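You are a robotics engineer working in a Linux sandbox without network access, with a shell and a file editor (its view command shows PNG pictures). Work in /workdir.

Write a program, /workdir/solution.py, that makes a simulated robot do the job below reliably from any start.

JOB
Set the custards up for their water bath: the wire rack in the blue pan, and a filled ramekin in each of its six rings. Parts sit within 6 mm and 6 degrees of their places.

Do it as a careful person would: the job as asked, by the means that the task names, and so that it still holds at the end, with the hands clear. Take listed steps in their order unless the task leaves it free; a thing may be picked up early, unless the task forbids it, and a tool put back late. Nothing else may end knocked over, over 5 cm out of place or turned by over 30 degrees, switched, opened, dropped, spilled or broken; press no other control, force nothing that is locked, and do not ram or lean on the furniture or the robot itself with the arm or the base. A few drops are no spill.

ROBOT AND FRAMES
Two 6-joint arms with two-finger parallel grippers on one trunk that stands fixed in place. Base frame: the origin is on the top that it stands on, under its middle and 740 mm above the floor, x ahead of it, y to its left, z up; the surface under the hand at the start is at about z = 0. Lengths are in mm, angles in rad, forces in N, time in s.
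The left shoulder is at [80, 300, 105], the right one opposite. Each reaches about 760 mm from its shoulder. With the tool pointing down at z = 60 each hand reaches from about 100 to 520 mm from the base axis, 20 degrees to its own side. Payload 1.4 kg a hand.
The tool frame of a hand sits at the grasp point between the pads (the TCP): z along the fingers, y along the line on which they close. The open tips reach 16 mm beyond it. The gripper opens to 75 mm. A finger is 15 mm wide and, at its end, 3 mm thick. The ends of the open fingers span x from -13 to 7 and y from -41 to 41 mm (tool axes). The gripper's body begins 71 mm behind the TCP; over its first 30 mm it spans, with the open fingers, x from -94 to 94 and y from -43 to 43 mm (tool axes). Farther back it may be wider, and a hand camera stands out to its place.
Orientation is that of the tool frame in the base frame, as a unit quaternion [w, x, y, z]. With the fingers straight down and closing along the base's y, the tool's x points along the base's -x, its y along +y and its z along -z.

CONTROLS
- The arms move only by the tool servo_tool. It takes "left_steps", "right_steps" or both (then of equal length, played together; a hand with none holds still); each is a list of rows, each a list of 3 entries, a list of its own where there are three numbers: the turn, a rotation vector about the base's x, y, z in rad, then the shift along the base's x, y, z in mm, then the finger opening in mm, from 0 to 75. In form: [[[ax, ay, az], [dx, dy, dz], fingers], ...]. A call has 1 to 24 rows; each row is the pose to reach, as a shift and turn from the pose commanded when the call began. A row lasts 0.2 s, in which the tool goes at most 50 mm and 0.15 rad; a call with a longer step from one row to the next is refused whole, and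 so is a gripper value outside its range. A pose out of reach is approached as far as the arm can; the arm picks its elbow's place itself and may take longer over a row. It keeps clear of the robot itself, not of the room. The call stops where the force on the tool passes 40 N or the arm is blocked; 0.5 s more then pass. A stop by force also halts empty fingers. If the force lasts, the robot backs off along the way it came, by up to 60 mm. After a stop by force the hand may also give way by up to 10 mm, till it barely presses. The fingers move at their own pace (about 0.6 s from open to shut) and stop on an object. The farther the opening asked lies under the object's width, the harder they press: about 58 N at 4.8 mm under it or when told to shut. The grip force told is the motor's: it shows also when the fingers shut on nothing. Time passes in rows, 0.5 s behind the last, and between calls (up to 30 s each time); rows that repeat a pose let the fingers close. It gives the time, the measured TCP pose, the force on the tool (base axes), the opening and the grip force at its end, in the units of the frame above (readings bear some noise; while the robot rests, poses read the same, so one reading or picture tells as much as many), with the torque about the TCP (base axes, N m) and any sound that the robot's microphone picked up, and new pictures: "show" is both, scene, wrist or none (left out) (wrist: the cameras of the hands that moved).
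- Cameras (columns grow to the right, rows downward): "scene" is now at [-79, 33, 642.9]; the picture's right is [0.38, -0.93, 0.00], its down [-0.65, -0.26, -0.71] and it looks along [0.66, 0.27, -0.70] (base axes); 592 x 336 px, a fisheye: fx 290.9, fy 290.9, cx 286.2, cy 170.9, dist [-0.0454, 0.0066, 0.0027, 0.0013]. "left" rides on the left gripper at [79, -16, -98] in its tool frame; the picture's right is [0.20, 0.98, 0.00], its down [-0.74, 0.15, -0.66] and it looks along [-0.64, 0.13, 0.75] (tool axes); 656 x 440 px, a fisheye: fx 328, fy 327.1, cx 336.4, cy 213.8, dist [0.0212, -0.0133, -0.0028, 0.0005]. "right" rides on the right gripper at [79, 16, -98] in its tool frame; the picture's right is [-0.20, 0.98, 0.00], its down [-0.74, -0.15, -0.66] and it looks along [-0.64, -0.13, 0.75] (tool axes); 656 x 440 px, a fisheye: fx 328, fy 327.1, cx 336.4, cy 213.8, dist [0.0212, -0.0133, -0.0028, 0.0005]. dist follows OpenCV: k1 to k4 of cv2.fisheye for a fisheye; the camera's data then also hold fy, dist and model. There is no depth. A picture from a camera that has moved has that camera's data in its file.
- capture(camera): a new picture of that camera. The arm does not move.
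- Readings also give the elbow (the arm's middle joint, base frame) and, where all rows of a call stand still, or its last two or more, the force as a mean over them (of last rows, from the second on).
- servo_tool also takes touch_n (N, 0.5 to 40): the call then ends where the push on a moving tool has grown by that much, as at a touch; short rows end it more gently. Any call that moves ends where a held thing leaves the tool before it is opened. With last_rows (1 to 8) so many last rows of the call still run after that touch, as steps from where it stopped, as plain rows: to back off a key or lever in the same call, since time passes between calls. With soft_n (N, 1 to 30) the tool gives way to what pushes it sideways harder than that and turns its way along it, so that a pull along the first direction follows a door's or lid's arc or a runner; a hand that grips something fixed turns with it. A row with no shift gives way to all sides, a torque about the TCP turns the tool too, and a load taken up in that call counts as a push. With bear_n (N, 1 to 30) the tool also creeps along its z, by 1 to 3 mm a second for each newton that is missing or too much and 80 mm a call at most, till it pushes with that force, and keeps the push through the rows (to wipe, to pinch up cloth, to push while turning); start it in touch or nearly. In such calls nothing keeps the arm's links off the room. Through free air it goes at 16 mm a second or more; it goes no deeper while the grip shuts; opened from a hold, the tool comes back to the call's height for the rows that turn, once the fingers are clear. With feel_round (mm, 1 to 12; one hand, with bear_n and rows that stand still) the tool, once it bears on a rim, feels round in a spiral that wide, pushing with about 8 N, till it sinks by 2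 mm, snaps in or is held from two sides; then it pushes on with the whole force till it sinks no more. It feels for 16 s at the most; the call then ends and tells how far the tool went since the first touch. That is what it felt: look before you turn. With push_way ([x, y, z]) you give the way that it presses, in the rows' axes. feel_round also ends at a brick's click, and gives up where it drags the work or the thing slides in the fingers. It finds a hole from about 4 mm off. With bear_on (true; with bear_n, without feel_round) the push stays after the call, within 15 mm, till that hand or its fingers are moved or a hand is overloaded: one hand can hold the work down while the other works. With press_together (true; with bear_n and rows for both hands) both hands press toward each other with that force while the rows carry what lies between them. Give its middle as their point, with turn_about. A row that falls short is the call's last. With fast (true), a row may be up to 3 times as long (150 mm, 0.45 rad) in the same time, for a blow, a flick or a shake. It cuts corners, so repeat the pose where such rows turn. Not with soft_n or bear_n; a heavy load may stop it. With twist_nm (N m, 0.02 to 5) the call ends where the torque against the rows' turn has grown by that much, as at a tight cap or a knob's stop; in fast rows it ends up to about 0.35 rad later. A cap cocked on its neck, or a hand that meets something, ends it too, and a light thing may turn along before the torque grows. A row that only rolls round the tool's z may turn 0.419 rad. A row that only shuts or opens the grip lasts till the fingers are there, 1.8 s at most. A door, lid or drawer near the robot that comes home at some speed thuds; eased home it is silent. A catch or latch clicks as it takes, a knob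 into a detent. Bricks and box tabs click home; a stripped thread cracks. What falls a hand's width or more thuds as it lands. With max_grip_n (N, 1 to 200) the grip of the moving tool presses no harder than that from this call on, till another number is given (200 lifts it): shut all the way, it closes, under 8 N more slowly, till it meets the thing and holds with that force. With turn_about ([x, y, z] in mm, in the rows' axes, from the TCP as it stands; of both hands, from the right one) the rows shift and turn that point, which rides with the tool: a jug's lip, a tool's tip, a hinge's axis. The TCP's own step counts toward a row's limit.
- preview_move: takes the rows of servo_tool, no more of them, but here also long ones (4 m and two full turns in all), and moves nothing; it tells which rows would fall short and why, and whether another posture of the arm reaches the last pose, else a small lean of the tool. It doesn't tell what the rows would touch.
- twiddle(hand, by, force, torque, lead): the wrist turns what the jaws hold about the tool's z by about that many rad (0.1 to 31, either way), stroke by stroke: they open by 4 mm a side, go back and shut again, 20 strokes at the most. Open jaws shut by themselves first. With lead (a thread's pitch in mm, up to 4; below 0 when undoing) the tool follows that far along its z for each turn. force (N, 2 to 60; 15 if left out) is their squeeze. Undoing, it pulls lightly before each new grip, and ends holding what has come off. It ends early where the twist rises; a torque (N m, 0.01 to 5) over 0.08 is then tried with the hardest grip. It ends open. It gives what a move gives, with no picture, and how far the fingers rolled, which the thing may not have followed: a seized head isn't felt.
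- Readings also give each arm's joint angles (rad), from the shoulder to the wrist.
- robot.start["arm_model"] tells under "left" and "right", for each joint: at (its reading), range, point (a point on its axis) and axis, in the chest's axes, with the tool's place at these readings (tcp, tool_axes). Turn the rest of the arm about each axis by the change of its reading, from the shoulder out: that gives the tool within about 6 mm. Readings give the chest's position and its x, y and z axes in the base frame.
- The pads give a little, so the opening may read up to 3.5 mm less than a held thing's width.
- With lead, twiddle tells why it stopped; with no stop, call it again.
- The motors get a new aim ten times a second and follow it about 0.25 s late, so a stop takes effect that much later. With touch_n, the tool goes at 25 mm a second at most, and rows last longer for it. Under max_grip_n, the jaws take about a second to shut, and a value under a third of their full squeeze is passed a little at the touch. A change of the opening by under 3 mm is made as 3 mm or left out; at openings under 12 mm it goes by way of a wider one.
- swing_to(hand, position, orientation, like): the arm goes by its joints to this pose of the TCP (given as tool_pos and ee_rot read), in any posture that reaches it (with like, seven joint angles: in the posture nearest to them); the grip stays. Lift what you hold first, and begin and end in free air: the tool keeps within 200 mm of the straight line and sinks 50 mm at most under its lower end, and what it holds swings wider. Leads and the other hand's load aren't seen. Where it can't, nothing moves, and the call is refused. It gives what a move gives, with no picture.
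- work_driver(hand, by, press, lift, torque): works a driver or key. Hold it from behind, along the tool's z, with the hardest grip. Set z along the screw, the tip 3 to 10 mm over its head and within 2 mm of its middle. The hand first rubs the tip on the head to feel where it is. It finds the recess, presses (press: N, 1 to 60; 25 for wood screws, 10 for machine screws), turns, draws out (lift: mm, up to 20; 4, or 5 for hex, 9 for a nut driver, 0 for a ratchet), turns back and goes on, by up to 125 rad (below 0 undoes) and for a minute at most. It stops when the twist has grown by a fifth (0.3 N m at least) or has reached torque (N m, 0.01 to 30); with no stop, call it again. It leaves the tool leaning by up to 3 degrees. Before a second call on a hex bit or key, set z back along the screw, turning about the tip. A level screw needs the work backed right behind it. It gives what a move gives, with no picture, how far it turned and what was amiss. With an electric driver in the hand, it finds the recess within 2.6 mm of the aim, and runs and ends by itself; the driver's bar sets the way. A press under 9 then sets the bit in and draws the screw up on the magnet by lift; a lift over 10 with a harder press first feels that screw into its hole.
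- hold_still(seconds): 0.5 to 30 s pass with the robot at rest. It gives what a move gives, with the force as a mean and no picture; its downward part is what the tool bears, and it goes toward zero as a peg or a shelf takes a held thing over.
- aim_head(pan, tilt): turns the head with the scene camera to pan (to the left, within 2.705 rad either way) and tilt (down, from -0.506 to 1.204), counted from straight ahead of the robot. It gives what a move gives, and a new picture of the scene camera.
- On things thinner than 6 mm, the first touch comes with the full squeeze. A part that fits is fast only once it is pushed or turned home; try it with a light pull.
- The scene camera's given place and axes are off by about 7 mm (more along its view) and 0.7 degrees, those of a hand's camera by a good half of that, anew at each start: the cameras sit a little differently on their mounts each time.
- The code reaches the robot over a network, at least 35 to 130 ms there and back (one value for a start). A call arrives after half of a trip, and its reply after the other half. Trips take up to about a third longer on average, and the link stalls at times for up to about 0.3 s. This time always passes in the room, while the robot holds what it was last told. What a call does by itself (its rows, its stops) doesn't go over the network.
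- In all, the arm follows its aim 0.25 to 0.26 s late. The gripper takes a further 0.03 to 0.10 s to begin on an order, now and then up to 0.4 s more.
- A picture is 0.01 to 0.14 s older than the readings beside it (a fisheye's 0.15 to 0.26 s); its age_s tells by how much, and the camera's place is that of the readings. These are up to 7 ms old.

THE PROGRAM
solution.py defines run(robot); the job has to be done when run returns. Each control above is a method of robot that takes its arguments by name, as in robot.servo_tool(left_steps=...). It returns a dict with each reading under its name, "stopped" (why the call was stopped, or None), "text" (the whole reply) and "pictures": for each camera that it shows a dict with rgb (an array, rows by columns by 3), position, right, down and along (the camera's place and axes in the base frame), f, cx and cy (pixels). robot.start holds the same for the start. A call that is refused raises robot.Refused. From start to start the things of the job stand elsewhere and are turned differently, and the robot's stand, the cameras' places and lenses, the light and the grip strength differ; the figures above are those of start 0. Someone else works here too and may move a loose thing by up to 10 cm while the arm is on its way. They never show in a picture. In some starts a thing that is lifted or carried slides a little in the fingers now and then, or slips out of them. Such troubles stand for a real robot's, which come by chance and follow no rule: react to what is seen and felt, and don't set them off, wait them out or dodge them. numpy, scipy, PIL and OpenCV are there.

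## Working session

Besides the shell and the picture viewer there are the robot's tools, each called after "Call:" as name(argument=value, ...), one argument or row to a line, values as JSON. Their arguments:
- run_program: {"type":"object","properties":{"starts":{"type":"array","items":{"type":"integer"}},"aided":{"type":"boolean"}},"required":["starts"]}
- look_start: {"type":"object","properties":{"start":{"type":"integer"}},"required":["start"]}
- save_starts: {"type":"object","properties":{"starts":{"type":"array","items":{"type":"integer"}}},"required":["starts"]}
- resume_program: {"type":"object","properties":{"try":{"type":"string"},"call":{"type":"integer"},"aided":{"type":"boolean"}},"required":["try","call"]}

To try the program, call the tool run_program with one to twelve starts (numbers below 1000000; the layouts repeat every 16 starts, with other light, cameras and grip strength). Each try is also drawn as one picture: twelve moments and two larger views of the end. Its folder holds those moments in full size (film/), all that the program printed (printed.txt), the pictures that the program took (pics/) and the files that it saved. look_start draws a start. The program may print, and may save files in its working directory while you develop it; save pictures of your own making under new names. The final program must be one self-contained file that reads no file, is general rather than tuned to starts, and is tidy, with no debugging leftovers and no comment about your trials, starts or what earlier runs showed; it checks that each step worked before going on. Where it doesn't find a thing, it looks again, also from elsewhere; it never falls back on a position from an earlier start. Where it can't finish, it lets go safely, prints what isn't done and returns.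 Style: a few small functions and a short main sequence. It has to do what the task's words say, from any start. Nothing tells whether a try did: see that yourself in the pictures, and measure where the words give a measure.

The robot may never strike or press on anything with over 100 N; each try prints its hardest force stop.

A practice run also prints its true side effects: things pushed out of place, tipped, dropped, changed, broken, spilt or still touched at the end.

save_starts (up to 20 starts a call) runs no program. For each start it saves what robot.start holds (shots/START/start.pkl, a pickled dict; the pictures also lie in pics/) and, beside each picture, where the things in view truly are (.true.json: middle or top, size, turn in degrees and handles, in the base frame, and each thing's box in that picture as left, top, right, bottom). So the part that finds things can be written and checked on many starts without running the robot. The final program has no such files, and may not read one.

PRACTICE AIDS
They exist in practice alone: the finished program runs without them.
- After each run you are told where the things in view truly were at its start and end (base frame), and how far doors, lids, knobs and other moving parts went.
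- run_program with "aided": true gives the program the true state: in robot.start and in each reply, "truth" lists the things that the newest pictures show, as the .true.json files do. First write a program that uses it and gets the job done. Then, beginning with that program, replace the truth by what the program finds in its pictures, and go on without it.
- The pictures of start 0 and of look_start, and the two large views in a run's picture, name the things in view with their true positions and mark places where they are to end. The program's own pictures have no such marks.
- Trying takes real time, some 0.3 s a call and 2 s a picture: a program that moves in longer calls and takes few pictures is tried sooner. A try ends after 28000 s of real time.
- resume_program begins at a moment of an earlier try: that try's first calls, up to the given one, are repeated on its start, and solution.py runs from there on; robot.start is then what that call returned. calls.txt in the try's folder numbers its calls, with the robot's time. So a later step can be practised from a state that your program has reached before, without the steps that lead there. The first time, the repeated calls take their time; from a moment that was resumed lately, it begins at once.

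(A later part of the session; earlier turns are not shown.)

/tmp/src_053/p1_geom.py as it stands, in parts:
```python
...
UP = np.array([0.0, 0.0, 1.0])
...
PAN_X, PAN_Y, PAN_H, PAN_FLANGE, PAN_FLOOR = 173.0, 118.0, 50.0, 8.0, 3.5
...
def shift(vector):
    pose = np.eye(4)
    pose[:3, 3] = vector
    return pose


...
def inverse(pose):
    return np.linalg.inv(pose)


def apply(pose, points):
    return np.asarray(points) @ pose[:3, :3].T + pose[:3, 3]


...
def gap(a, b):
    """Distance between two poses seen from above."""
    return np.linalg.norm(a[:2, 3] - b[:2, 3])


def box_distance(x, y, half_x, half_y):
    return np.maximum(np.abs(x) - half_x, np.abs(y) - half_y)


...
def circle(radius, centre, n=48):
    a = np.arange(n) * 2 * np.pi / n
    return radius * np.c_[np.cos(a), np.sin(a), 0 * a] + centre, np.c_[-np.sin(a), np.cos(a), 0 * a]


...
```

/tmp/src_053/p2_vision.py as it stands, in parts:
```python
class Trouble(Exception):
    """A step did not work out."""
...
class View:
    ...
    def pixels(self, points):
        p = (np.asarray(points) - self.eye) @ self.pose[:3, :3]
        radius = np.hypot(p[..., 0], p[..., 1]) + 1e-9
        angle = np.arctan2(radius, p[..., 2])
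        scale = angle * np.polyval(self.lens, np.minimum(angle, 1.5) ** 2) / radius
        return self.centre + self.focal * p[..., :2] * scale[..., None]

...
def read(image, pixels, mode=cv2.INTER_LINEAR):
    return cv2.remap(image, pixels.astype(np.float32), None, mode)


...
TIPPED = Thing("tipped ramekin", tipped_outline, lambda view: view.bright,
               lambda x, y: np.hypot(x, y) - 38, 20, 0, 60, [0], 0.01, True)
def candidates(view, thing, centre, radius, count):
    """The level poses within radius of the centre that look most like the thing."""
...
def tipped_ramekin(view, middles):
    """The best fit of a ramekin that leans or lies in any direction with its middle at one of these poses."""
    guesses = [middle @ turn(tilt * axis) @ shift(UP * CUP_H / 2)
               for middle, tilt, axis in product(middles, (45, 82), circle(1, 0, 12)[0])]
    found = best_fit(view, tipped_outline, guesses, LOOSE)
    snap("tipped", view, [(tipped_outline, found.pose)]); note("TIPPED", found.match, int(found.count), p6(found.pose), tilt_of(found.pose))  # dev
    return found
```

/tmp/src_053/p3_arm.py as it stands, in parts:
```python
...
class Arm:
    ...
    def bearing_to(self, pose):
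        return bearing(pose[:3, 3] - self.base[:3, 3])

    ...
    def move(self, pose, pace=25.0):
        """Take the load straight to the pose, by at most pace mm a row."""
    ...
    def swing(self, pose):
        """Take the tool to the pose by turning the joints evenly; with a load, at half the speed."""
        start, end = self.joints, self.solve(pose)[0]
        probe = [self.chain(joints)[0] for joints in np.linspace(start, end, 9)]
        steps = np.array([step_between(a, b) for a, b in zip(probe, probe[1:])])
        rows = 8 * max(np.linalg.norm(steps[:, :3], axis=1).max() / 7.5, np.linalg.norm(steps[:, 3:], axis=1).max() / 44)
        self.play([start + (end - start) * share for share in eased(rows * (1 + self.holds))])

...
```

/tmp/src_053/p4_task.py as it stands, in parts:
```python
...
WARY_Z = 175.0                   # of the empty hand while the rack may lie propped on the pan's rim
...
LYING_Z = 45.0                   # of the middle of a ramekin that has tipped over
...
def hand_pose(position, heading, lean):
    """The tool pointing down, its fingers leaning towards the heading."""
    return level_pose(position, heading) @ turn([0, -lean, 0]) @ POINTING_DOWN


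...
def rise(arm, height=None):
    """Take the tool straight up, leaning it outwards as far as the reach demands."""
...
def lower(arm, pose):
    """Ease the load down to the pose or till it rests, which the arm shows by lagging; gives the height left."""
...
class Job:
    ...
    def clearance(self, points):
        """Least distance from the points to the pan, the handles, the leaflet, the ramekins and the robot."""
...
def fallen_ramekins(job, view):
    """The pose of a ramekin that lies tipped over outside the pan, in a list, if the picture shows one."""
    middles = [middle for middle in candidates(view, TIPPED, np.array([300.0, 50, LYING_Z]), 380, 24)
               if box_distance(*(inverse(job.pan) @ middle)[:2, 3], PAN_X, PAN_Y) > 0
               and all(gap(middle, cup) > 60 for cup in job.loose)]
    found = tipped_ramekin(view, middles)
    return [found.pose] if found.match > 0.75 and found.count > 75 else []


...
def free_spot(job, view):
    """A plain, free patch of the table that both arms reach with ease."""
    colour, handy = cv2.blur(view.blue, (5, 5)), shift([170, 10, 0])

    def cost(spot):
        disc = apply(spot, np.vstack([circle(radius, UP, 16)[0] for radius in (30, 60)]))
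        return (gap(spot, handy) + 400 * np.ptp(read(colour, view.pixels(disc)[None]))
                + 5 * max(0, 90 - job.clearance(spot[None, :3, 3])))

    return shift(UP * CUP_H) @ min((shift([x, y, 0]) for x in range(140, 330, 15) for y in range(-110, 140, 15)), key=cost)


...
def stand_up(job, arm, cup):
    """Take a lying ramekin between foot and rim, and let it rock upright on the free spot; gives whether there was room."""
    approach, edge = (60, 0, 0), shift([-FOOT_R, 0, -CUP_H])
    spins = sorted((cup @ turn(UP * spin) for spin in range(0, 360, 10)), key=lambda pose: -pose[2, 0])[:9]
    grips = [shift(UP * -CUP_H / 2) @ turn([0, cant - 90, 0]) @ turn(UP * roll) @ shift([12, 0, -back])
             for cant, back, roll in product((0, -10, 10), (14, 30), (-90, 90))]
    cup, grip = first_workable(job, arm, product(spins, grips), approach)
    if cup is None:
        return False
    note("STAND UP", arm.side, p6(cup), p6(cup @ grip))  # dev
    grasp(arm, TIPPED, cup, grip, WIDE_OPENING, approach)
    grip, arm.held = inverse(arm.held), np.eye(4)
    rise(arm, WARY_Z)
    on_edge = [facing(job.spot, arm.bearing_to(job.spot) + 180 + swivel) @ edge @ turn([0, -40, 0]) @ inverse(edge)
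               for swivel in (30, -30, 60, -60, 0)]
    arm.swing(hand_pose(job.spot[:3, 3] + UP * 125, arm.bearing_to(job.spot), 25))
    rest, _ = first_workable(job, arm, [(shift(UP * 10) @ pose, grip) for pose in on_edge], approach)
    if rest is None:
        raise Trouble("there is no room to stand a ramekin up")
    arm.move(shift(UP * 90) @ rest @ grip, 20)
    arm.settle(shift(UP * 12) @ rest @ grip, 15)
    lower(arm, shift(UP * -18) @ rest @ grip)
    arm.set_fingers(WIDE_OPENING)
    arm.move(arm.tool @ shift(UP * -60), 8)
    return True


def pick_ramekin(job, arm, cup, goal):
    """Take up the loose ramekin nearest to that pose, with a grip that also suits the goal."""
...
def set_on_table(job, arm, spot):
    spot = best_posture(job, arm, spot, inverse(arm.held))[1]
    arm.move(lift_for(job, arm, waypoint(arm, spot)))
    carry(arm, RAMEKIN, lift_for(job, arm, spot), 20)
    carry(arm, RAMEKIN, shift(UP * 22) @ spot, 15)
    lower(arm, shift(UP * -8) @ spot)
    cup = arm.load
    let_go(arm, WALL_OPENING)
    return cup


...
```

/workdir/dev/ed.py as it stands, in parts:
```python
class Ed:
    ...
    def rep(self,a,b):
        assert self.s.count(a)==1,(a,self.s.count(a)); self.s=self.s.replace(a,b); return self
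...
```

```bash
cd /workdir; cat src/p2_vision.py
```

```text
class Trouble(Exception):
    """A step did not work out."""


# ---------------------------------------------------------------- pictures

class View:
    """A fisheye picture, the pose of its camera, and a mask of the pixels worth reading."""

    def __init__(self, picture, pose=None):
        self.pose = stated_pose(picture) if pose is None else pose
        self.focal = np.array([picture["f"], picture.get("fy", picture["f"])])
        self.centre = np.array([picture["cx"], picture["cy"]])
        self.lens = np.r_[np.asarray(picture.get("dist", np.zeros(4)))[::-1], 1.0]
        self.rgb = picture["rgb"]
        self.tone = np.log(self.rgb.astype(np.float32) + 12)
        red, green, blue = cv2.split(self.tone)
        self.bright = (red + green + blue) / 3
        self.creamy = 1.6 * green - blue
        self.blue = blue - red
        lit = cv2.blur(self.rgb.max(axis=2), (5, 5)) > 6
        self.clear = cv2.erode(lit.astype(np.uint8), np.ones((7, 7)), borderValue=0)

    @property
    def eye(self):
        return self.pose[:3, 3]

    def pixels(self, points):
        p = (np.asarray(points) - self.eye) @ self.pose[:3, :3]
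        radius = np.hypot(p[..., 0], p[..., 1]) + 1e-9
        angle = np.arctan2(radius, p[..., 2])
        scale = angle * np.polyval(self.lens, np.minimum(angle, 1.5) ** 2) / radius
        return self.centre + self.focal * p[..., :2] * scale[..., None]

    def hide(self, points):
        """Mask out what lies behind the convex hull of these points."""
        hull = cv2.convexHull(np.round(self.pixels(points)).astype(np.int32))
        cv2.fillConvexPoly(self.clear, hull, 0)


def stated_pose(picture):
    return frame(picture["position"], [picture["right"], picture["down"], picture["along"]])


def read(image, pixels, mode=cv2.INTER_LINEAR):
    return cv2.remap(image, pixels.astype(np.float32), None, mode)


# A probe tells, from the picture's values beside a line, how well an edge or a wire runs there.

def wire_probe(view, at, width):
    left, right = at(view.tone, -width / 2 - 1.3), at(view.tone, width / 2 + 1.3)
    cores = [at(view.tone, width * k) for k in (-0.3, 0, 0.3)]
    apart = [np.mean([np.linalg.norm(c - side, axis=2) for c in cores], axis=0) for side in (left, right)]
    return (np.minimum(*apart) - 0.3 * np.linalg.norm(left - right, axis=2)) / 0.2


def rim_probe(view, at, width):
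    core = at(view.bright, 0)
    rises = [core - at(view.bright, side * (width / 2 + 1)) for side in (-1, 1)]
    return (np.minimum(*rises) + 0.5 * np.minimum(np.maximum(*rises), 0.3)) / 0.2


def fall(at, image):
    """Drop of the image's value from the inner to the outer side of the line."""
    return at(image, -1.5) + at(image, -0.7) - at(image, 0.7) - at(image, 1.5)


def custard_probe(view, at, width):
    return fall(at, view.creamy) / 0.4


def enamel_probe(view, at, width):
    """Goes by the surplus of blue over the surroundings' tint, which a reflection on the enamel does not lessen."""
    tint = np.exp(np.percentile(at(view.blue, 3 * width), 70))
    surplus = np.maximum(np.exp(view.tone[..., 2]) - tint * np.exp(view.tone[..., 0]), 0)
    return fall(at, surplus) / (0.5 * np.percentile(at(surplus, -width / 2), 75) + 5)


def china_probe(view, at, width):
    change = fall(at, view.tone)
    return np.linalg.norm(change, axis=2) * np.where(change.sum(axis=2) > 0, 1, 0.6) / 0.6


def finger_probe(view, at, width):
    change = fall(at, view.tone)
    return np.linalg.norm(change, axis=2) * np.where(change.sum(axis=2) < 0, 1, 0.5) / 0.8


# ---------------------------------------------------------------- outlines of the things

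# Points of an outline, directions along it, directions to its outer side, probe and width.
Part = namedtuple("Part", "points along outward probe width")


def part(curve, probe, width=0.0, keep=slice(None)):
    points, along = curve[0][keep], curve[1][keep]
    return Part(points, along, np.cross(along, UP), probe, width)


def sight_line(points, eye, z):
    """Where the lines from the points to the eye pass the height z."""
    return points + (eye - points) * (z - points[:, 2:]) / (eye[2] - points[:, 2:])


def rack_outline(eye):
    wires = [circle(RING_R, ring + UP * RING_Z) for ring in RINGS]
    bars = []
    for s in (-1, 1):
        wires.append(polyline([(-146, s * 102, RING_Z), (146, s * 102, RING_Z)], 8))
        wires.append(polyline([(s * HANDLE_X, -92, RING_Z), (s * HANDLE_X, 92, RING_Z)], 8))
        for t in (-1, 1):
            wires.append(polyline([(s * HANDLE_X, t * 35, z) for z in (RING_Z + 5, HANDLE_Z - 8)], 5))
            bars.append(polyline([(x, s * 54 + t * 20, BAR_Z) for x in (-140, 140)], 12))
    grips = [polyline([(s * HANDLE_X, y, HANDLE_Z) for y in (-22, 22)], 4) for s in (-1, 1)]
    return [part(joined(wires), wire_probe, 2.8), part(joined(bars), wire_probe, 5.5),
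            part(joined(grips), wire_probe, 13.0)]


def pan_outline(eye):
    """The sides of the pan that have a clear silhouette: the flange's, or the foot's where that shows beyond it."""
    parts, (least, most) = [], (0.45, 9) if eye[2] > 450 else (0.12, 1.6)
    for x, y, z in ((PAN_X, PAN_Y, PAN_H - 1.5), (PAN_X - 5, PAN_Y - 5, 1)):
        sides = [((x, 16 - y), (x, y - 16)), ((x - 16, y), (16 - x, y)),
                 ((-x, y - 16), (-x, 16 - y)), ((16 - x, -y), (x - 16, -y))]
        points, along = joined([polyline([(*a, z), (*b, z)], 5) for a, b in sides])
        beyond = ((eye - points) * np.cross(along, UP)).sum(axis=1) / (eye[2] - z)
        clear = (-most < beyond) & (beyond < least) if z > 1 else beyond > 0.45
        parts.append(part((points, along), enamel_probe, PAN_FLANGE, clear))
    return parts


BEAD = circle(RIM_R - BEAD_R, -UP * BEAD_R, 72)
CUSTARD = circle(CUSTARD_R, -UP * CUSTARD_DEPTH, 72)
FOOT = circle(FOOT_R, -UP * FOOT_DEPTH, 72)


def rim_edge(eye, side):
    """The outer (side 1) or inner (-1) edge of the ramekin's rounded rim as it shows from above."""
    points, along = BEAD
    return points + side * BEAD_R * unit(np.cross(along, eye - points)), along


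def before_wall(eye):
    """How far the eye is in front of the ramekin's outer wall, all the way round."""
    points, along = BEAD
    return ((eye - points) * (np.cross(along, UP) - UP * np.radians(TAPER))).sum(axis=1)


def custard_outline(eye):
    """The custard's border: where it meets the wall, and where the rim cuts it off."""
    def within(curve, z, radius):
        seen = np.linalg.norm(sight_line(curve[0], eye, z)[:, :2], axis=1) < radius - 1
        return part(curve, custard_probe, keep=seen & (eye[2] > 0))

    return [within(CUSTARD, -BEAD_R, RIM_R - 2 * BEAD_R), within(rim_edge(eye, -1), -CUSTARD_DEPTH, CUSTARD_R)]


def ramekin_outline(eye, in_ring=False):
    """The custard's border and the ramekin's silhouette; from afar or in a ring, the rim stands in for that."""
    rim, front = part(rim_edge(eye, 0.25), rim_probe, 3.4), before_wall(eye)
    if np.linalg.norm(eye) > 330:
        return custard_outline(eye) + [rim]
    near_side = rim if in_ring else part(FOOT, china_probe, keep=front > 8)
    return custard_outline(eye) + [part(rim_edge(eye, 1), china_probe, keep=front < 0), near_side]


def tipped_outline(eye):
    """The custard's border and the whole silhouette of a ramekin that may show any side."""
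    front = before_wall(eye) > 0
    parts = [part(rim_edge(eye, np.sign(eye[2])), china_probe, keep=front != (eye[2] > 0)),
             part(FOOT, china_probe, keep=front == (eye[2] > -FOOT_DEPTH))]
    for k in np.flatnonzero(front != np.roll(front, 1)):
        points, along = polyline([BEAD[0][k] * [1.02, 1.02, 3], FOOT[0][k]], 3.5)
        parts.append(Part(points, along, unit(points * [1, 1, 0]), china_probe, 0.0))
    return custard_outline(eye) + parts


def behind_ramekin(points, eye, ring, margin):
    hidden = np.zeros(len(points), bool)
    for depth in (0, 15, 30, 45):
        centre = RINGS[ring] + UP * (SEAT_Z - depth)
        off_axis = np.linalg.norm(sight_line(points, eye, centre[2]) - centre, axis=1)
        hidden |= (off_axis < RIM_R + margin - depth / 8) & (points[:, 2] < centre[2])
    return hidden


def bath_outline(filled, eye):
    """What the pan's wall and the ramekins in the filled rings leave in sight of the rack."""
    parts = []
    for piece in rack_outline(eye):
        x, y, _ = sight_line(piece.points, eye, PAN_H - PAN_FLOOR).T
        seen = (box_distance(x, y, PAN_X - PAN_FLANGE, PAN_Y - PAN_FLANGE) < -2) | (piece.points[:, 2] > PAN_H)
        for ring in filled:
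            seen &= ~behind_ramekin(piece.points, eye, ring, 2)
        parts.append(part(piece, piece.probe, piece.width, seen))
    return parts


def empty_ring_outline(ring, filled, eye):
    """The wires in sight that a ramekin in this ring would hide."""
    return [part(piece, piece.probe, piece.width, behind_ramekin(piece.points, eye, ring, -3))
            for piece in bath_outline(filled, eye)]


FINGER_BACK = [(7.0, 2.5, 16), (8.2, 6.8, -12.2), (8.5, 18.1, -40)]
FINGER_FACE = [(7.0, 0, 16), (-5.1, 0, 16), (-24.3, 0, -10), (-45.6, 0, -42)]


def finger_points(corners, side, opening):
    return (np.array(corners) + [0, opening / 2, 0]) * [1, side, 1]


def finger_outline(opening):
    """The edges of both fingers that the hand's camera sees against the room, in the tool frame."""
    parts = []
    for side in (-1, 1):
        for corners, outward in ((FINGER_BACK, side), (FINGER_FACE, -side)):
            points, along = polyline(finger_points(corners, side, opening), 3)
            parts.append(Part(points, along, np.tile([0, outward, 0], (len(points), 1)), finger_probe, 0.0))
    return parts


def hide_fingers(view, tool, opening):
    root = [(14, 32, -52), (14, 32, -72), (14, -2, -72), (-48, -2, -72), (9, 4, 18), (-7, -1, 18)]
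    for side in (-1, 1):
        view.hide(apply(tool, finger_points(FINGER_BACK + FINGER_FACE + root, side, opening)))


def hide_ramekin(view, pose):
    view.hide(apply(pose, np.vstack([circle(RIM_R + 2, UP)[0], circle(FOOT_R + 1, -UP * CUP_H)[0]])))


def hide_rack(view, pose):
    for piece in rack_outline(view.eye):
        starts, ends = (apply(pose, piece.points + way * piece.along) for way in (-6, 6))
        widths = piece.width * view.focal[0] / np.linalg.norm(starts - view.eye, axis=1)
        for start, end, width in zip(view.pixels(starts), view.pixels(ends), widths):
            cv2.line(view.clear, np.int32(start), np.int32(end), 0, int(width) + 5)


# ---------------------------------------------------------------- fitting outlines to pictures

Fit = namedtuple("Fit", "pose match count")
LOOSE, LEVEL, CLOSE = (6, 6, 20, 12), (1, 6, 20, 4), (1.5, 2, 8, 6)
AFAR, FLAT, FIXED = (5, 5, 20, 6), (0.1, 3, 10, 0.3), (0.1, 0.1, 0.1, 0.1)


def in_sight(view, pose, outline):
    """The parts of the outline, each cut down to the points that the picture can show."""
    parts = []
    for piece in outline(apply(inverse(pose), view.eye)):
        if len(piece.points):
            seen = read(view.clear, view.pixels(apply(pose, piece.points))[None], cv2.INTER_NEAREST)[0] > 0
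            parts.append(Part(*(values[seen] for values in piece[:3]), piece.probe, piece.width))
    return [piece for piece in parts if len(piece.points)]


def find_edges(view, pose, piece, spread):
    """For each point of the piece: where the picture shows it, the normal there, and a weight."""
    points = apply(pose, piece.points)
    pixels = view.pixels(points)
    along = unit(view.pixels(apply(pose, piece.points + piece.along)) - pixels)
    normal = along[:, ::-1] * [1, -1]
    outer = view.pixels(apply(pose, piece.points + piece.outward)) - pixels
    normal *= np.where((normal * outer).sum(axis=1) < 0, -1, 1)[:, None]
    width = piece.width * view.focal[0] / np.linalg.norm(points - view.eye, axis=1)[:, None]
    offsets = np.linspace(-2, 2, 41) * max(spread, 2)

    def at(image, aside):
        line = pixels[:, None] + (offsets + aside)[..., None] * normal[:, None]
        return sum(read(image, line + k * along[:, None]) for k in (-1.5, 0, 1.5)) / 3

    answer = piece.probe(view, at, width)
    best = np.argmax(answer * np.exp(-0.5 * (offsets / max(spread, 2)) ** 2), axis=1)
    found = pixels + offsets[best, None] * normal
    weight = np.clip(answer[np.arange(len(best)), best] - 0.25, 0, 1) * read(view.clear, found[None], cv2.INTER_NEAREST)[0]
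    return piece.points, found, normal, weight


def fit(view, outline, guess, slack, spread=10.0):
    """Pull an outline onto the picture from a guess that is good to slack (tilt, turn, place, height).

    Gives the pose, the share of the visible outline that the picture bears out, and its count of points.
    """
    pose, stiffness = guess, np.diag(np.repeat(2 / np.array(slack), [2, 1, 2, 1]))
    for reach in np.r_[np.geomspace(spread * view.focal[0] / np.linalg.norm(guess[:3, 3] - view.eye), 2, 6), 2]:
        pieces = in_sight(view, pose, outline)
        if not pieces:
            return Fit(guess, 0.0, 0)
        points, found, normal, weight = map(np.concatenate, zip(*[find_edges(view, pose, p, reach) for p in pieces]))

        def misses(candidate):
            return ((view.pixels(apply(candidate, points)) - found) * normal).sum(axis=1)

        slope = np.array([misses(nudged(pose, 0.01 * e)) - misses(pose) for e in np.eye(6)]).T / 0.01
        for _ in range(5):
            miss = misses(pose)
            trust = np.sqrt(weight / (1 + (3 * miss / reach) ** 2))
            rows = np.vstack([slope * trust[:, None], stiffness])
            wanted = -np.r_[miss * trust, stiffness @ step_between(guess, pose)]
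            pose = nudged(pose, np.linalg.lstsq(rows, wanted, rcond=None)[0])
    good = np.minimum(2 * weight, 1) * (np.abs(misses(pose)) < 1.5)
    return Fit(pose, good.sum() / max(len(good), 1), good.sum())


def merit(found):
    return found.count * found.match ** 2


def best_fit(view, outline, guesses, slack, spread=10.0):
    return max((fit(view, outline, guess, slack, spread) for guess in guesses), key=merit, default=Fit(np.eye(4), 0.0, 0))


# ---------------------------------------------------------------- searching pictures

def wire_distance(x, y):
    rings = [np.abs(np.hypot(x - ring[0], y - ring[1]) - RING_R) for ring in RINGS]
    return np.min(rings + [np.abs(box_distance(x, y, HANDLE_X, 102))], axis=0)


def thin_lines(view):
    plain = np.log(cv2.medianBlur(view.rgb, 15).astype(np.float32) + 12)
    return np.minimum(np.linalg.norm(view.tone - plain, axis=2), 0.3)


def blue_patches(view):
    return np.maximum(view.blue, np.percentile(view.blue[view.clear > 0], 50))


def creamy_patches(view):
    return np.maximum(view.creamy, np.percentile(view.creamy[view.clear > 0], 70))


# Seen from above at the height level, a thing's shade is higher where shape(x, y) is below zero
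# than in a band around that. size bounds it; yaws are the turns to try; a turn by period leaves it alike.
Thing = namedtuple("Thing", "name outline shade shape band level size yaws period may_tilt")
PAN = Thing("pan", pan_outline, blue_patches,
            lambda x, y: np.abs(box_distance(x, y, PAN_X, PAN_Y) + 15) - 15, 25, 45, 235, range(-180, 0, 6), 180, False)
RACK = Thing("rack", rack_outline, thin_lines,
             lambda x, y: wire_distance(x, y) - 4, 8, RING_Z, 200, range(-90, 90, 3), 180, True)
RAMEKIN = Thing("ramekin", ramekin_outline, creamy_patches,
                lambda x, y: np.hypot(x, y) - 30, 20, -CUSTARD_DEPTH, 54, [0], 0.01, True)
TIPPED = Thing("tipped ramekin", tipped_outline, lambda view: view.bright,
               lambda x, y: np.hypot(x, y) - 38, 20, 0, 60, [0], 0.01, True)


def candidates(view, thing, centre, radius, count):
    """The level poses within radius of the centre that look most like the thing."""
    cell = 3.0
    span, reach = (np.arange(-(r // cell), r // cell + 1) * cell for r in (radius + thing.size, thing.size))
    x, y = np.meshgrid(span, span)
    ground = centre + np.dstack([x, y, np.full_like(x, thing.level)])
    pixels = view.pixels(ground)
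    valid = np.float32(read(view.clear, pixels, cv2.INTER_NEAREST) * (unit(view.eye - ground)[..., 2] > 0.25))
    shade = read(thing.shade(view), pixels) * valid

    def mean_under(mask):
        kernel = np.float32(mask / mask.sum())
        cover = cv2.filter2D(valid, -1, kernel)
        return cv2.filter2D(shade, -1, kernel) / np.maximum(cover, 0.01), np.maximum(cover, 0)

    scores = []
    for yaw in thing.yaws:
        local = np.dstack(np.meshgrid(reach, reach)) @ turn(UP * yaw)[:2, :2]
        distance = thing.shape(local[..., 0], local[..., 1])
        inner, inner_cover = mean_under(distance < 0)
        outer, outer_cover = mean_under((distance >= 0) & (distance < thing.band))
        scores.append((inner - outer) * np.sqrt(np.minimum(inner_cover, outer_cover)))
    score, yaws, poses = np.array(scores) * (np.hypot(x, y) < radius), np.array(thing.yaws), []
    while len(poses) < count and score.max() > 0:
        k, i, j = np.unravel_index(np.argmax(score), score.shape)
        poses.append(level_pose(centre + [x[i, j], y[i, j], 0], yaws[k]))
        score[np.abs(yaws - yaws[k]) < 15] *= np.hypot(x - x[i, j], y - y[i, j]) > 45
    return poses


def leanings(pose):
    return [nudged(pose, np.r_[x, y, 0, 0, 0, 0]) for x, y in ((0, 0), (11, 0), (-11, 0), (0, 11), (0, -11))]


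def around_guess(pose, distance):
    return [shift([x, y, 0]) @ pose for x, y in product((0, -distance, distance), repeat=2)]


def locate(view, thing, guess, radius=40, slack=CLOSE):
    """The pose of a thing last known at the guess; if it is not there, it is sought within the radius."""
    found = max((fit(view, thing.outline, guess, slack, spread) for spread in (3, 10)), key=merit)
    if found.match < 0.8:
        near = [facing(pose, heading_of(guess), thing.period) for pose in candidates(view, thing, guess[:3, 3], radius, 5)]
        if thing.may_tilt:
            other = best_fit(view, thing.outline, near + leanings(guess), LOOSE)
        else:
            other = best_fit(view, thing.outline, near, LEVEL)
        note("   search", thing.name, found.match, int(found.count), "->", other.match, int(other.count))  # dev
        if other.match > found.match + 0.1 and other.count > found.count:
            found = other
    snap(thing.name, view, [(thing.outline, found.pose)]); note(thing.name, found.match, int(found.count), p6(found.pose), "d", step_between(guess, found.pose))  # dev
    if found.match < 0.55 or found.count < 30:
        raise Trouble(f"cannot see the {thing.name}")
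    return guess @ facing(inverse(guess) @ found.pose, 0, thing.period)


def shows_custard(view, cup):
    border = fit(view, custard_outline, cup, FIXED, 1)
    return border.match > 0.55 and border.count > 14


def ramekins_in(view, centre, radius, tries, slack):
    """The poses of the ramekins that the picture shows within the radius of the centre."""
    cups = []
    for guess in candidates(view, RAMEKIN, np.r_[centre[:2], CUP_H + 5], radius, tries):
        found = fit(view, ramekin_outline, guess, slack)
        if 0.25 < found.match < 0.9:
            found = best_fit(view, ramekin_outline, leanings(guess) + around_guess(guess, 9)[1:], slack)
        new = found.match > 0.78 and found.count > 55 and all(gap(found.pose, cup) > 60 for cup in cups)
        if new and shows_custard(view, found.pose):
            cups.append(found.pose)
        if found.match > 0.66: note("   cup?", found.match, int(found.count), p6(found.pose))  # dev
    snap("cups", view, [(ramekin_outline, cup) for cup in cups])  # dev
    return cups


def tipped_ramekin(view, middles):
    """The best fit of a ramekin that leans or lies in any direction with its middle at one of these poses."""
    guesses = [middle @ turn(tilt * axis) @ shift(UP * CUP_H / 2)
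               for middle, tilt, axis in product(middles, (45, 82), circle(1, 0, 12)[0])]
    found = best_fit(view, tipped_outline, guesses, LOOSE)
    snap("tipped", view, [(tipped_outline, found.pose)]); note("TIPPED", found.match, int(found.count), p6(found.pose), tilt_of(found.pose))  # dev
    return found
```

```bash
cd /workdir; ls runs | tail -30; cat dev/build.py dev/resume.py dev/resume3.py dev/drop.py dev/dropcup.py dev/callat.py; cat /tmp/unused.py
```

```text
043_start124
043_start125
043_start126
043_start127
043_start128
043_start129
043_start130
043_start131
044_start120
045_start131
046_start125
047_start122
048_start129
049_start127
050_start127
051_start122
052_start125
053_start120
054_start132
054_start133
054_start134
054_start135
054_start136
054_start137
054_start138
054_start139
054_start140
054_start141
054_start142
054_start143
import sys,glob,re
src=''.join(open(f).read() for f in sorted(glob.glob('/workdir/src/p*.py')))
if sys.argv[1:]==['final']:
    src=''.join(l for l in src.splitlines(True) if not l.rstrip().endswith('# dev'))
else:
    src+=open('/workdir/dev/tail.py').read()+''.join(open(f).read() for f in sys.argv[1:])
open('/workdir/solution.py','w').write(src); compile(src,'solution.py','exec'); print(len(src.splitlines()),'lines')

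_Spy_getattr = _Spy.__getattr__
def run(robot):
    spy = _Spy(robot)
    if "arm_model" not in robot.start or "left" not in robot.start.get("pictures", {}):
        start = dict(_pk.load(open('/workdir/shots/2/start.pkl', 'rb')))
        r = robot.servo_tool(left_steps=[[[0, 0, 0], [0, 0, 60 * k / 6], 60] for k in (1, 2, 3, 4, 5, 6, 6)])
        r = robot.hold_still(seconds=1)
        start.update({k: v for k, v in r.items() if k != "pictures"})
        start["pictures"] = {s: robot.capture(camera=s)["pictures"][s] for s in ("left", "right")}
        spy.start = start
    _run(spy)

def set_rack(job):
    job.pan = find_pan(job)
    things = _TRUTH[0]["truth"]
    job.pan = locate(look_into_pan(job), PAN, job.pan, 130, LEVEL)
    job.rack = shift(UP * PAN_FLOOR) @ job.pan
    rack = [t for t in things if t["name"] == "wire rack"][0]
    true_rack = facing(level_pose(rack["centre"], rack["yaw"]), heading_of(job.pan), 180)
    job.filled = {k for k in range(6) for t in things if "filled" in t["name"] and t["tilt"] < 3 and t["centre"][2] < 40
                  and np.linalg.norm(apply(true_rack, RINGS[k])[:2] - t["centre"][:2]) < 8}
    note("FILLED", job.filled)
    job.find_bath(look_into_pan(job))
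    job.rack = calibrate(job.left, job.bath(), job.rack, PAN_FLOOR)
    job.spot = shift([170, 10, CUP_H])
_MAX_SETBACKS = 9
_plain_fill, _FIRST, _FILLS = fill_ring, [1], [0]
def fill_ring(job, ring):
    if ring in job.filled: return
    if _FIRST: _FIRST.pop(); raise Trouble("begin")
    _plain_fill(job, ring)
    _FILLS[0] += 1
    if _FILLS[0] >= _MAX_FILLS: raise SystemExit("enough")
_MAX_FILLS = 1

# deliberate drops along the way, for testing the recovery
_DROP = dict(left=0, todo=None, gone=0.0, rng=None)
_MAX_SETBACKS = 14
_plain_play, _plain_grasp = Arm.play, grasp
def grasp(arm, thing, *rest):
    if _DROP["rng"] is None:
        _DROP["rng"] = np.random.default_rng(int(abs(arm.robot.start["left_contact_force"][0] * 1000 + arm.robot.start["right_tool_pos"][2] * 10)) + _SALT)
        _DROP["left"] = _N_DROPS
    _DROP["todo"] = None
    _plain_grasp(arm, thing, *rest)
    rng = _DROP["rng"]
    if thing.name == _DROP_WHAT and _DROP["left"] > 0 and rng.random() < _P_DROP:
        _DROP.update(todo=rng.uniform(*_DROP_RANGE), gone=0.0)
def _dropping_play(self, path):
    if _DROP["todo"] is None or not self.holds: return _plain_play(self, path)
    last = self.load
    for k, joints in enumerate(path):
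        now = self.true_tool(joints, self.errors) @ self.held
        _DROP["gone"] += np.linalg.norm(step_between(last, now)[2:] * [2, 1, 1, 1]); last = now
        if _DROP["gone"] > _DROP["todo"]:
            _DROP["todo"] = None; _DROP["left"] -= 1
            _plain_play(self, path[:k + 1])
            note("DROP", self.side, p6(self.load))
            held, self.opening = self.held, 46.0 if _DROP_WHAT == "rack" else 14.0
            _plain_play(self, [self.joints] * 4)
            self.held = np.eye(4)
            self.move(shift(UP * 12) @ self.tool)
            if _DROP_WHAT != "rack":
                self.opening = 0; _plain_play(self, [self.joints] * 4)
            raise Trouble("dropped on purpose")
    _plain_play(self, path)
Arm.play = _dropping_play
_SALT, _N_DROPS, _DROP_WHAT, _P_DROP, _DROP_RANGE = 2, 4, "ramekin", 0.55, (60, 560)
import sys
for a in sys.argv[2:]:
    s,t=a.split(':')
    L=[l.split() for l in open(f'/workdir/runs/{sys.argv[1]}_start{s}/calls.txt')]
    print(s,t,[l[0] for l in L if l[0].isdigit() and abs(float(l[1])-float(t))<0.06])
import ast,re,collections
src=open('/workdir/solution.py').read(); t=ast.parse(src)
words=collections.Counter(re.findall(r'[A-Za-z_]\w*',src))
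for n in ast.walk(t):
    names=[]
    if isinstance(n,(ast.FunctionDef,ast.ClassDef)): names=[n.name]
    elif isinstance(n,ast.Name) and isinstance(n.ctx,ast.Store): names=[n.id]
    elif isinstance(n,ast.Attribute) and isinstance(n.ctx,ast.Store): names=[n.attr]
    elif isinstance(n,ast.alias): names=[n.asname or n.name]
    for x in names:
        if words[x]<2 and x!='_': print('once:',x,getattr(n,'lineno',''))
for f in ast.walk(t):
    if isinstance(f,ast.FunctionDef):
        st={n.id for n in ast.walk(f) if isinstance(n,ast.Name) and isinstance(n.ctx,ast.Store)}|{a.arg for a in f.args.args}
        ld={n.id for n in ast.walk(f) if isinstance(n,ast.Name) and isinstance(n.ctx,ast.Load)}
        if st-ld-{'_','self'}: print(f.name,st-ld-{'_','self'})
print([ (i+1,len(l)) for i,l in enumerate(src.split('\n')) if len(l)>125])
print(re.findall(r'.*(?:note\(|snap\(|truth|open\().*',src))
```

```bash
cd /workdir; cat dev/ed.py; cat > /tmp/e1.py <<'EOF'
exec(open('/workdir/dev/ed.py').read())
with Ed('p4_task.py') as e:
    e.rep('''    """The pose of a ramekin that lies tipped over outside the pan, in a list, if the picture shows one."""
    middles = [middle for middle in candidates(view, TIPPED, np.array([300.0, 50, LYING_Z]), 380, 24)
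               if box_distance(*(inverse(job.pan) @ middle)[:2, 3], PAN_X, PAN_Y) > 0
               and all(gap(middle, cup) > 60 for cup in job.loose)]
    found = tipped_ramekin(view, middles)
''','''    """The pose of a ramekin that lies tipped over on the bare table, in a list, if the picture shows one."""
    def on_bare_table(middle):
        x, y = (inverse(job.pan) @ middle)[:2, 3]
        off_pan_and_leaflet = min(box_distance(x, y, PAN_X, PAN_Y), box_distance(x, y - 300, 260, 200)) > 0
        return off_pan_and_leaflet and all(gap(middle, cup) > 60 for cup in job.loose)

    found = tipped_ramekin(view, filter(on_bare_table, candidates(view, TIPPED, np.array([300.0, 50, LYING_Z]), 380, 24)))
''')
    e.rep('''    colour, handy = cv2.blur(view.blue, (5, 5)), shift([170, 10, 0])

    def cost(spot):
        disc = apply(spot, np.vstack([circle(radius, UP, 16)[0] for radius in (30, 60)]))
        return (gap(spot, handy) + 400 * np.ptp(read(colour, view.pixels(disc)[None]))
                + 5 * max(0, 90 - job.clearance(spot[None, :3, 3])))
''','''    shades, handy = cv2.blur(np.dstack([400 * view.blue, 100 * view.bright]), (5, 5)), shift([170, 10, 0])

    def cost(spot):
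        disc = apply(spot, np.vstack([circle(radius, UP, 16)[0] for radius in (30, 60)]))
        return (gap(spot, handy) + np.ptp(read(shades, view.pixels(disc)[None]), axis=1).sum()
                + 5 * max(0, 90 - job.clearance(spot[None, :3, 3])))
''')
    e.rep('''    arm.swing(hand_pose(job.spot[:3, 3] + UP * 125, arm.bearing_to(job.spot), 25))
    rest, _''','''    above = hand_pose(job.spot[:3, 3] + UP * 125, arm.bearing_to(job.spot), 25)
    arm.swing(above)
    rest, _''')
    e.rep('''    arm.move(arm.tool @ shift(UP * -60), 8)
    return True
''','''    arm.move(arm.tool @ shift(UP * -60), 8)
    rise(arm, WARY_Z)
    arm.move(above, 20)
    return True
''')
    e.rep('''    lower(arm, shift(UP * -8) @ spot)
    cup = arm.load
''','''    if lower(arm, shift(UP * -8) @ spot) > 22:
        raise Trouble("something is in the way of setting a ramekin down")
    cup = arm.load
''')
EOF
python3 /tmp/e1.py; grep -h "RELAY" runs/05*/log.txt | head -5; grep -c . runs/054_start135/log.txt; grep -n "STAND UP" runs/054_start*/log.txt
```

```text
class Ed:
    def __init__(self,f): self.f='/workdir/src/'+f; self.s=open(self.f).read()
    def swap(self,start,end,new):
        a=self.s.index(start); b=self.s.index(end,a); self.s=self.s[:a]+new+self.s[b:]; return self
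    def rep(self,a,b):
        assert self.s.count(a)==1,(a,self.s.count(a)); self.s=self.s.replace(a,b); return self
    def __enter__(self): return self
    def __exit__(self,t,*a):
        if t is None: open(self.f,'w').write(self.s)
RELAY right [ 164.8 -207.6   55.8   -7.1    2.2    0.1] [155.  40.  49.   0.   0.   0.]
RELAY right [ 401.7 -151.4   51.6    1.5   -0.1    0. ] [155.  55.  49.   0.   0.   0.]
RELAY right [ 192.2 -252.7   51.1    2.    -0.7    0. ] [155.  55.  49.   0.   0.   0.]
RELAY right [510.4 -60.8  51.9   0.9   0.3  -0. ] [155.  55.  49.   0.   0.   0.]
RELAY right [ 303.1 -234.7   51.     2.1   -7.7    0.2] [155.  55.  49.   0.   0.   0.]
1505
runs/054_start135/log.txt:1171:STAND UP left [105.5  -7.1  48.8 -28.4 -49.   -0.2] [119.   24.5  75.6 -21.5  -8.4 147.7]
runs/054_start135/log.txt:1265:STAND UP left [130.5  -3.5  53.4 -21.3 -50.5  78.3] [130.2  28.7  58.1  -7.1 -25.1 158.1]
runs/054_start135/log.txt:1492:STAND UP left [185.2  44.8  47.1  53.1 -21.1 152.5] [165.9  65.4  59.2   3.8  -2.   68.3]
runs/054_start140/log.txt:803:STAND UP left [333.3 205.8  65.7  47.   -2.2 179.5] [296.5 218.9  76.5  32.7  -0.3  88. ]
```

```bash
cd /workdir; python3 dev/build.py dev/resume.py dev/resume3.py; grep -n "SETBACK\|STAND UP" runs/054_start140/log.txt runs/054_start135/log.txt | head -40; python3 dev/callat.py 054 141:176.6
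```

```text
1441 lines
runs/054_start140/log.txt:312:SETBACK 298.7 dropped on purpose
runs/054_start140/log.txt:361:SETBACK 367.5 dropped on purpose
runs/054_start140/log.txt:414:SETBACK 423.6 dropped on purpose
runs/054_start140/log.txt:572:SETBACK 638.3 cannot see the ramekin
runs/054_start140/log.txt:690:SETBACK 734.1 stopped in row 4 (right hand): the held thing left the tool; the commanded pose is now the measured one
runs/054_start140/log.txt:777:SETBACK 865.1 dropped on purpose
runs/054_start140/log.txt:803:STAND UP left [333.3 205.8  65.7  47.   -2.2 179.5] [296.5 218.9  76.5  32.7  -0.3  88. ]
runs/054_start140/log.txt:826:SETBACK 953.8 a ramekin had tipped over and was stood up
runs/054_start140/log.txt:863:SETBACK 965.9 stopped in row 6 (right hand): the held thing left the tool; the commanded pose is now the measured one
runs/054_start135/log.txt:133:SETBACK 174.3 dropped on purpose
runs/054_start135/log.txt:270:SETBACK 261.2 dropped on purpose
runs/054_start135/log.txt:361:SETBACK 428.2 dropped on purpose
runs/054_start135/log.txt:473:SETBACK 563.5 the hand cannot get at the ramekin
runs/054_start135/log.txt:630:SETBACK 710.6 stopped in row 5 (right hand): the held thing left the tool; the commanded pose is now the measured one
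runs/054_start135/log.txt:663:SETBACK 801.2 a ramekin is not where it was seen
runs/054_start135/log.txt:740:SETBACK 860.5 stopped in row 3 (right hand): the held thing left the tool; the commanded pose is now the measured one
runs/054_start135/log.txt:811:SETBACK 1007.6 a ramekin is not where it was seen
runs/054_start135/log.txt:1043:SETBACK 1224.0 cannot see the ramekin
runs/054_start135/log.txt:1117:SETBACK 1367.6 a ramekin is not where it was seen
runs/054_start135/log.txt:1171:STAND UP left [105.5  -7.1  48.8 -28.4 -49.   -0.2] [119.   24.5  75.6 -21.5  -8.4 147.7]
runs/054_start135/log.txt:1194:SETBACK 1494.2 a ramekin had tipped over and was stood up
runs/054_start135/log.txt:1265:STAND UP left [130.5  -3.5  53.4 -21.3 -50.5  78.3] [130.2  28.7  58.1  -7.1 -25.1 158.1]
runs/054_start135/log.txt:1287:SETBACK 1660.9 a ramekin had tipped over and was stood up
runs/054_start135/log.txt:1444:SETBACK 1852.0 a ramekin is not where it was seen
runs/054_start135/log.txt:1492:STAND UP left [185.2  44.8  47.1  53.1 -21.1 152.5] [165.9  65.4  59.2   3.8  -2.   68.3]
runs/054_start135/log.txt:1505:SETBACK 1942.8 stopped in row 6 (left hand): the held thing left the tool; the commanded pose is now the measured one
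141 176.6 ['110']
```

```bash
cd /workdir; python3 dev/callat.py 054 140:865.1 135:1367.6
```

```text
140 865.1 ['539']
135 1367.6 ['732']
```

Call:
resume_program(
  try="054_start141",
  call=110,
  aided=true,
)

```text
start 141: the program crashed; ended at 407 s after 134 calls; force stops 0; side effects: none; picture: runs/055_start141/film.png
truly, at the start (base frame, mm): enamel pan middle [368.0, 230.0, 25.0], turned -90.0 degrees; wire rack middle [371.0, 572.0, 47.0], turned -2.0 degrees; filled ramekin middle [155.0, -164.0, 24.0], turned 94.0 degrees; filled ramekin middle [388.0, -151.0, 34.0], turned -70.0 degrees; filled ramekin middle [519.0, -218.0, 32.0], turned -81.0 degrees; filled ramekin middle [259.0, -16.0, 34.0], turned 34.0 degrees; filled ramekin middle [394.0, -32.0, 34.0], turned -1.0 degrees; filled ramekin middle [513.0, -38.0, 34.0], turned 22.0 degrees; bath leaflet middle [599.0, 234.0, 133.0], turned -91.0 degrees; ramekin board middle [391.0, -92.0, 5.0], turned -93.0 degrees
truly, at the end (base frame, mm): enamel pan middle [368.0, 230.0, 25.0], turned -90.0 degrees; wire rack middle [373.0, 231.0, 51.0], turned -90.0 degrees; filled ramekin middle [155.0, -164.0, 24.0], turned 94.0 degrees; filled ramekin middle [388.0, -151.0, 34.0], turned -70.0 degrees; filled ramekin middle [519.0, -218.0, 32.0], turned -81.0 degrees; filled ramekin middle [427.0, 339.0, 37.0], turned 152.0 degrees; filled ramekin middle [394.0, -32.0, 34.0], turned -1.0 degrees; filled ramekin middle [513.0, -38.0, 34.0], turned 22.0 degrees; bath leaflet middle [599.0, 234.0, 133.0], turned -91.0 degrees; ramekin board middle [391.0, -92.0, 5.0], turned -93.0 degrees
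Setback: begin
Setback: a ramekin had tipped over and was stood up
enough
```

Call:
resume_program(
  try="054_start140",
  call=539,
  aided=true,
)

```text
start 140: the program crashed; ended at 1127 s after 152 calls; force stops 0; side effects: none; picture: runs/056_start140/film.png
truly, at the start (base frame, mm): enamel pan middle [374.0, 209.0, 25.0], turned -90.0 degrees; wire rack middle [362.0, 578.0, 47.0], turned -1.0 degrees; filled ramekin middle [192.0, -230.0, 30.0], turned -34.0 degrees; filled ramekin middle [364.0, -245.0, 24.0], turned -92.0 degrees; filled ramekin middle [474.0, -187.0, 34.0], turned -178.0 degrees; filled ramekin middle [232.0, -34.0, 34.0], turned -21.0 degrees; filled ramekin middle [351.0, -34.0, 34.0], turned 2.0 degrees; filled ramekin middle [469.0, -33.0, 34.0], turned 25.0 degrees; bath leaflet middle [623.0, 230.0, 133.0], turned -90.0 degrees; ramekin board middle [351.0, -93.0, 5.0], turned -90.0 degrees
truly, at the end (base frame, mm): enamel pan middle [374.0, 209.0, 25.0], turned -90.0 degrees; wire rack middle [375.0, 210.0, 51.0], turned -91.0 degrees; filled ramekin middle [429.0, 102.0, 37.0], turned 140.0 degrees; filled ramekin middle [357.0, -322.0, 24.0], turned -30.0 degrees; filled ramekin middle [322.0, 210.0, 37.0], turned -121.0 degrees; filled ramekin middle [431.0, 319.0, 37.0], turned 40.0 degrees; filled ramekin middle [429.0, 209.0, 37.0], turned 66.0 degrees; filled ramekin middle [323.0, 318.0, 37.0], turned -117.0 degrees; bath leaflet middle [623.0, 230.0, 133.0], turned -90.0 degrees; ramekin board middle [351.0, -93.0, 5.0], turned -90.0 degrees
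Setback: begin
Setback: a ramekin had tipped over and was stood up
enough
```

Call:
resume_program(
  try="054_start135",
  call=732,
  aided=true,
)

```text
start 135: the program crashed; ended at 1774 s after 220 calls; force stops 0; side effects: none; picture: runs/057_start135/film.png
truly, at the start (base frame, mm): enamel pan middle [329.0, 200.0, 25.0], turned -87.0 degrees; wire rack middle [328.0, 522.0, 47.0], turned 3.0 degrees; filled ramekin middle [210.0, -229.0, 34.0], turned 158.0 degrees; filled ramekin middle [343.0, -223.0, 34.0], turned 165.0 degrees; filled ramekin middle [465.0, -261.0, 34.0], turned -111.0 degrees; filled ramekin middle [227.0, -79.0, 34.0], turned -28.0 degrees; filled ramekin middle [345.0, -93.0, 34.0], turned -5.0 degrees; filled ramekin middle [463.0, -107.0, 34.0], turned 18.0 degrees; ramekin board middle [338.0, -152.0, 5.0], turned -97.0 degrees; bath leaflet middle [573.0, 180.0, 133.0], turned -90.0 degrees
truly, at the end (base frame, mm): enamel pan middle [329.0, 200.0, 25.0], turned -87.0 degrees; wire rack middle [331.0, 200.0, 51.0], turned -87.0 degrees; filled ramekin middle [386.0, 203.0, 37.0], turned -64.0 degrees; filled ramekin middle [392.0, 95.0, 37.0], turned -178.0 degrees; filled ramekin middle [273.0, 305.0, 37.0], turned 29.0 degrees; filled ramekin middle [379.0, 311.0, 37.0], turned 40.0 degrees; filled ramekin middle [104.0, 90.0, 24.0], turned -137.0 degrees; filled ramekin middle [135.0, 25.0, 44.0], turned -171.0 degrees; ramekin board middle [338.0, -152.0, 5.0], turned -97.0 degrees; bath leaflet middle [573.0, 180.0, 133.0], turned -90.0 degrees
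Setback: begin
Setback: a ramekin had tipped over and was stood up
Setback: stopped in row 4 (right hand): the held thing left the tool; the commanded pose is now the measured one
enough
```

```bash
cd /workdir; cat dev/drops.py | head -30; grep -n "STAND UP\|SETBACK\|FILL\|RELAY\|TIPPED" runs/057_start135/log.txt; python3 - <<'EOF'
import pickle,glob
print(glob.glob('/workdir/runs/057_start135/*')[:20])
EOF
```

```text
exec(open('/workdir/dev/lib.py').read())
import re
np.set_printoptions(precision=0)
for run in sorted(sum([glob.glob(f'/workdir/runs/{a}*') for a in sys.argv[1:]],[])):
    run=os.path.basename(run); L=open(f'runs/{run}/log.txt').read().split('\n'); print('==',run)
    T=lambda i: load_truth(run,i)
    for k,l in enumerate(L):
        nat='left the tool' in l and l.startswith('SETB')
        if l.startswith('DROP') or nat:
            at=re.search(r'\[(.*?)\]',L[k-1] if nat else l)[1].split()[:3]
            prev=[int(x.split()[1]) for x in L[:k] if x.startswith('  snap')][-1]
            nxt=[int(x.split()[1]) for x in L[k:] if x.startswith('  snap')]
            th,_=T(prev)
            heads=[i for i in range(prev,-1,-1) if T(i)[1]['camera']=='scene']; before=[x for x in T(heads[0])[0] if 'filled' in x['name']]
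            pan=[x for x in T(heads[0])[0] if 'pan' in x['name']][0]['centre']
            after=None
            for i in nxt:
                if T(i)[1]['camera']=='scene': after=[x for x in T(i)[0] if 'filled' in x['name']]; break
            p=np.array(at,float)
            new=[(x['centre'],x['tilt']) for x in after or [] if all(np.linalg.norm(np.subtract(x['centre'],y['centre']))>4 for y in before)]
            print('  ','NAT ' if nat else 'drop',p,'rel pan',p[:2]-pan[:2],'->',new, '  <<<<<<<<' if any(t>45 for c,t in new) else '')
7:FILLED {0, 1, 2}
24:SETBACK 1397.8 begin
40:TIPPED 0.88 80 [125.8  28.2  43.6  27.4  50.3 -27.4] 87.88
65:FILL 3 [125.8  28.2  43.6  27.4  50.3 -27.4]
70:TIPPED 0.86 80 [111.6  -6.2  47.  -30.1 -48.5 -29.1] 84.56
73:TIPPED 0.8 75 [111.5  -6.2  46.2 -27.2 -50.1 -28.5] 84.73
76:TIPPED 0.88 83 [104.2  -6.5  56.  -31.5 -43.5 -34.3] 69.61
77:STAND UP left [104.2  -6.5  56.  -31.5 -43.5  67.1] [112.   28.7  74.6  -8.  -18.8 145.7]
101:SETBACK 1526.8 a ramekin had tipped over and was stood up
118:TIPPED 0.65 100 [ 90.1  63.7  47.2 -19.4 -34.5  -6.5] 43.72
144:RELAY right [ 241.1 -126.1   50.6    3.2   -0.2    0. ] [140.  40.  49.   0.   0.   0.]
180:SETBACK 1567.8 stopped in row 4 (right hand): the held thing left the tool; the commanded pose is now the measured one
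198:TIPPED 0.93 136 [135.9   2.7  59.9  24.2 -38.3  11.7] 52.22
225:RELAY right [ 420.8 -287.6   51.2   -0.1  -12.8    1.3] [ 245. -110.   49.    0.    0.    0.]
266:FILL 3 [ 245.  -110.1   56.9   -0.3   -0.4   46. ]
['/workdir/runs/057_start135/v040.pkl', '/workdir/runs/057_start135/t071.pkl', '/workdir/runs/057_start135/v019.jpg', '/workdir/runs/057_start135/t073.pkl', '/workdir/runs/057_start135/v043.jpg', '/workdir/runs/057_start135/t057.pkl', '/workdir/runs/057_start135/v042.jpg', '/workdir/runs/057_start135/v064.pkl', '/workdir/runs/057_start135/t031.pkl', '/workdir/runs/057_start135/v046.pkl', '/workdir/runs/057_start135/v049.jpg', '/workdir/runs/057_start135/v003.jpg', '/workdir/runs/057_start135/v039.jpg', '/workdir/runs/057_start135/v005.pkl', '/workdir/runs/057_start135/v031.pkl', '/workdir/runs/057_start135/v079.pkl', '/workdir/runs/057_start135/v070.jpg', '/workdir/runs/057_start135/v011.pkl', '/workdir/runs/057_start135/v007.pkl', '/workdir/runs/057_start135/v035.pkl']
```

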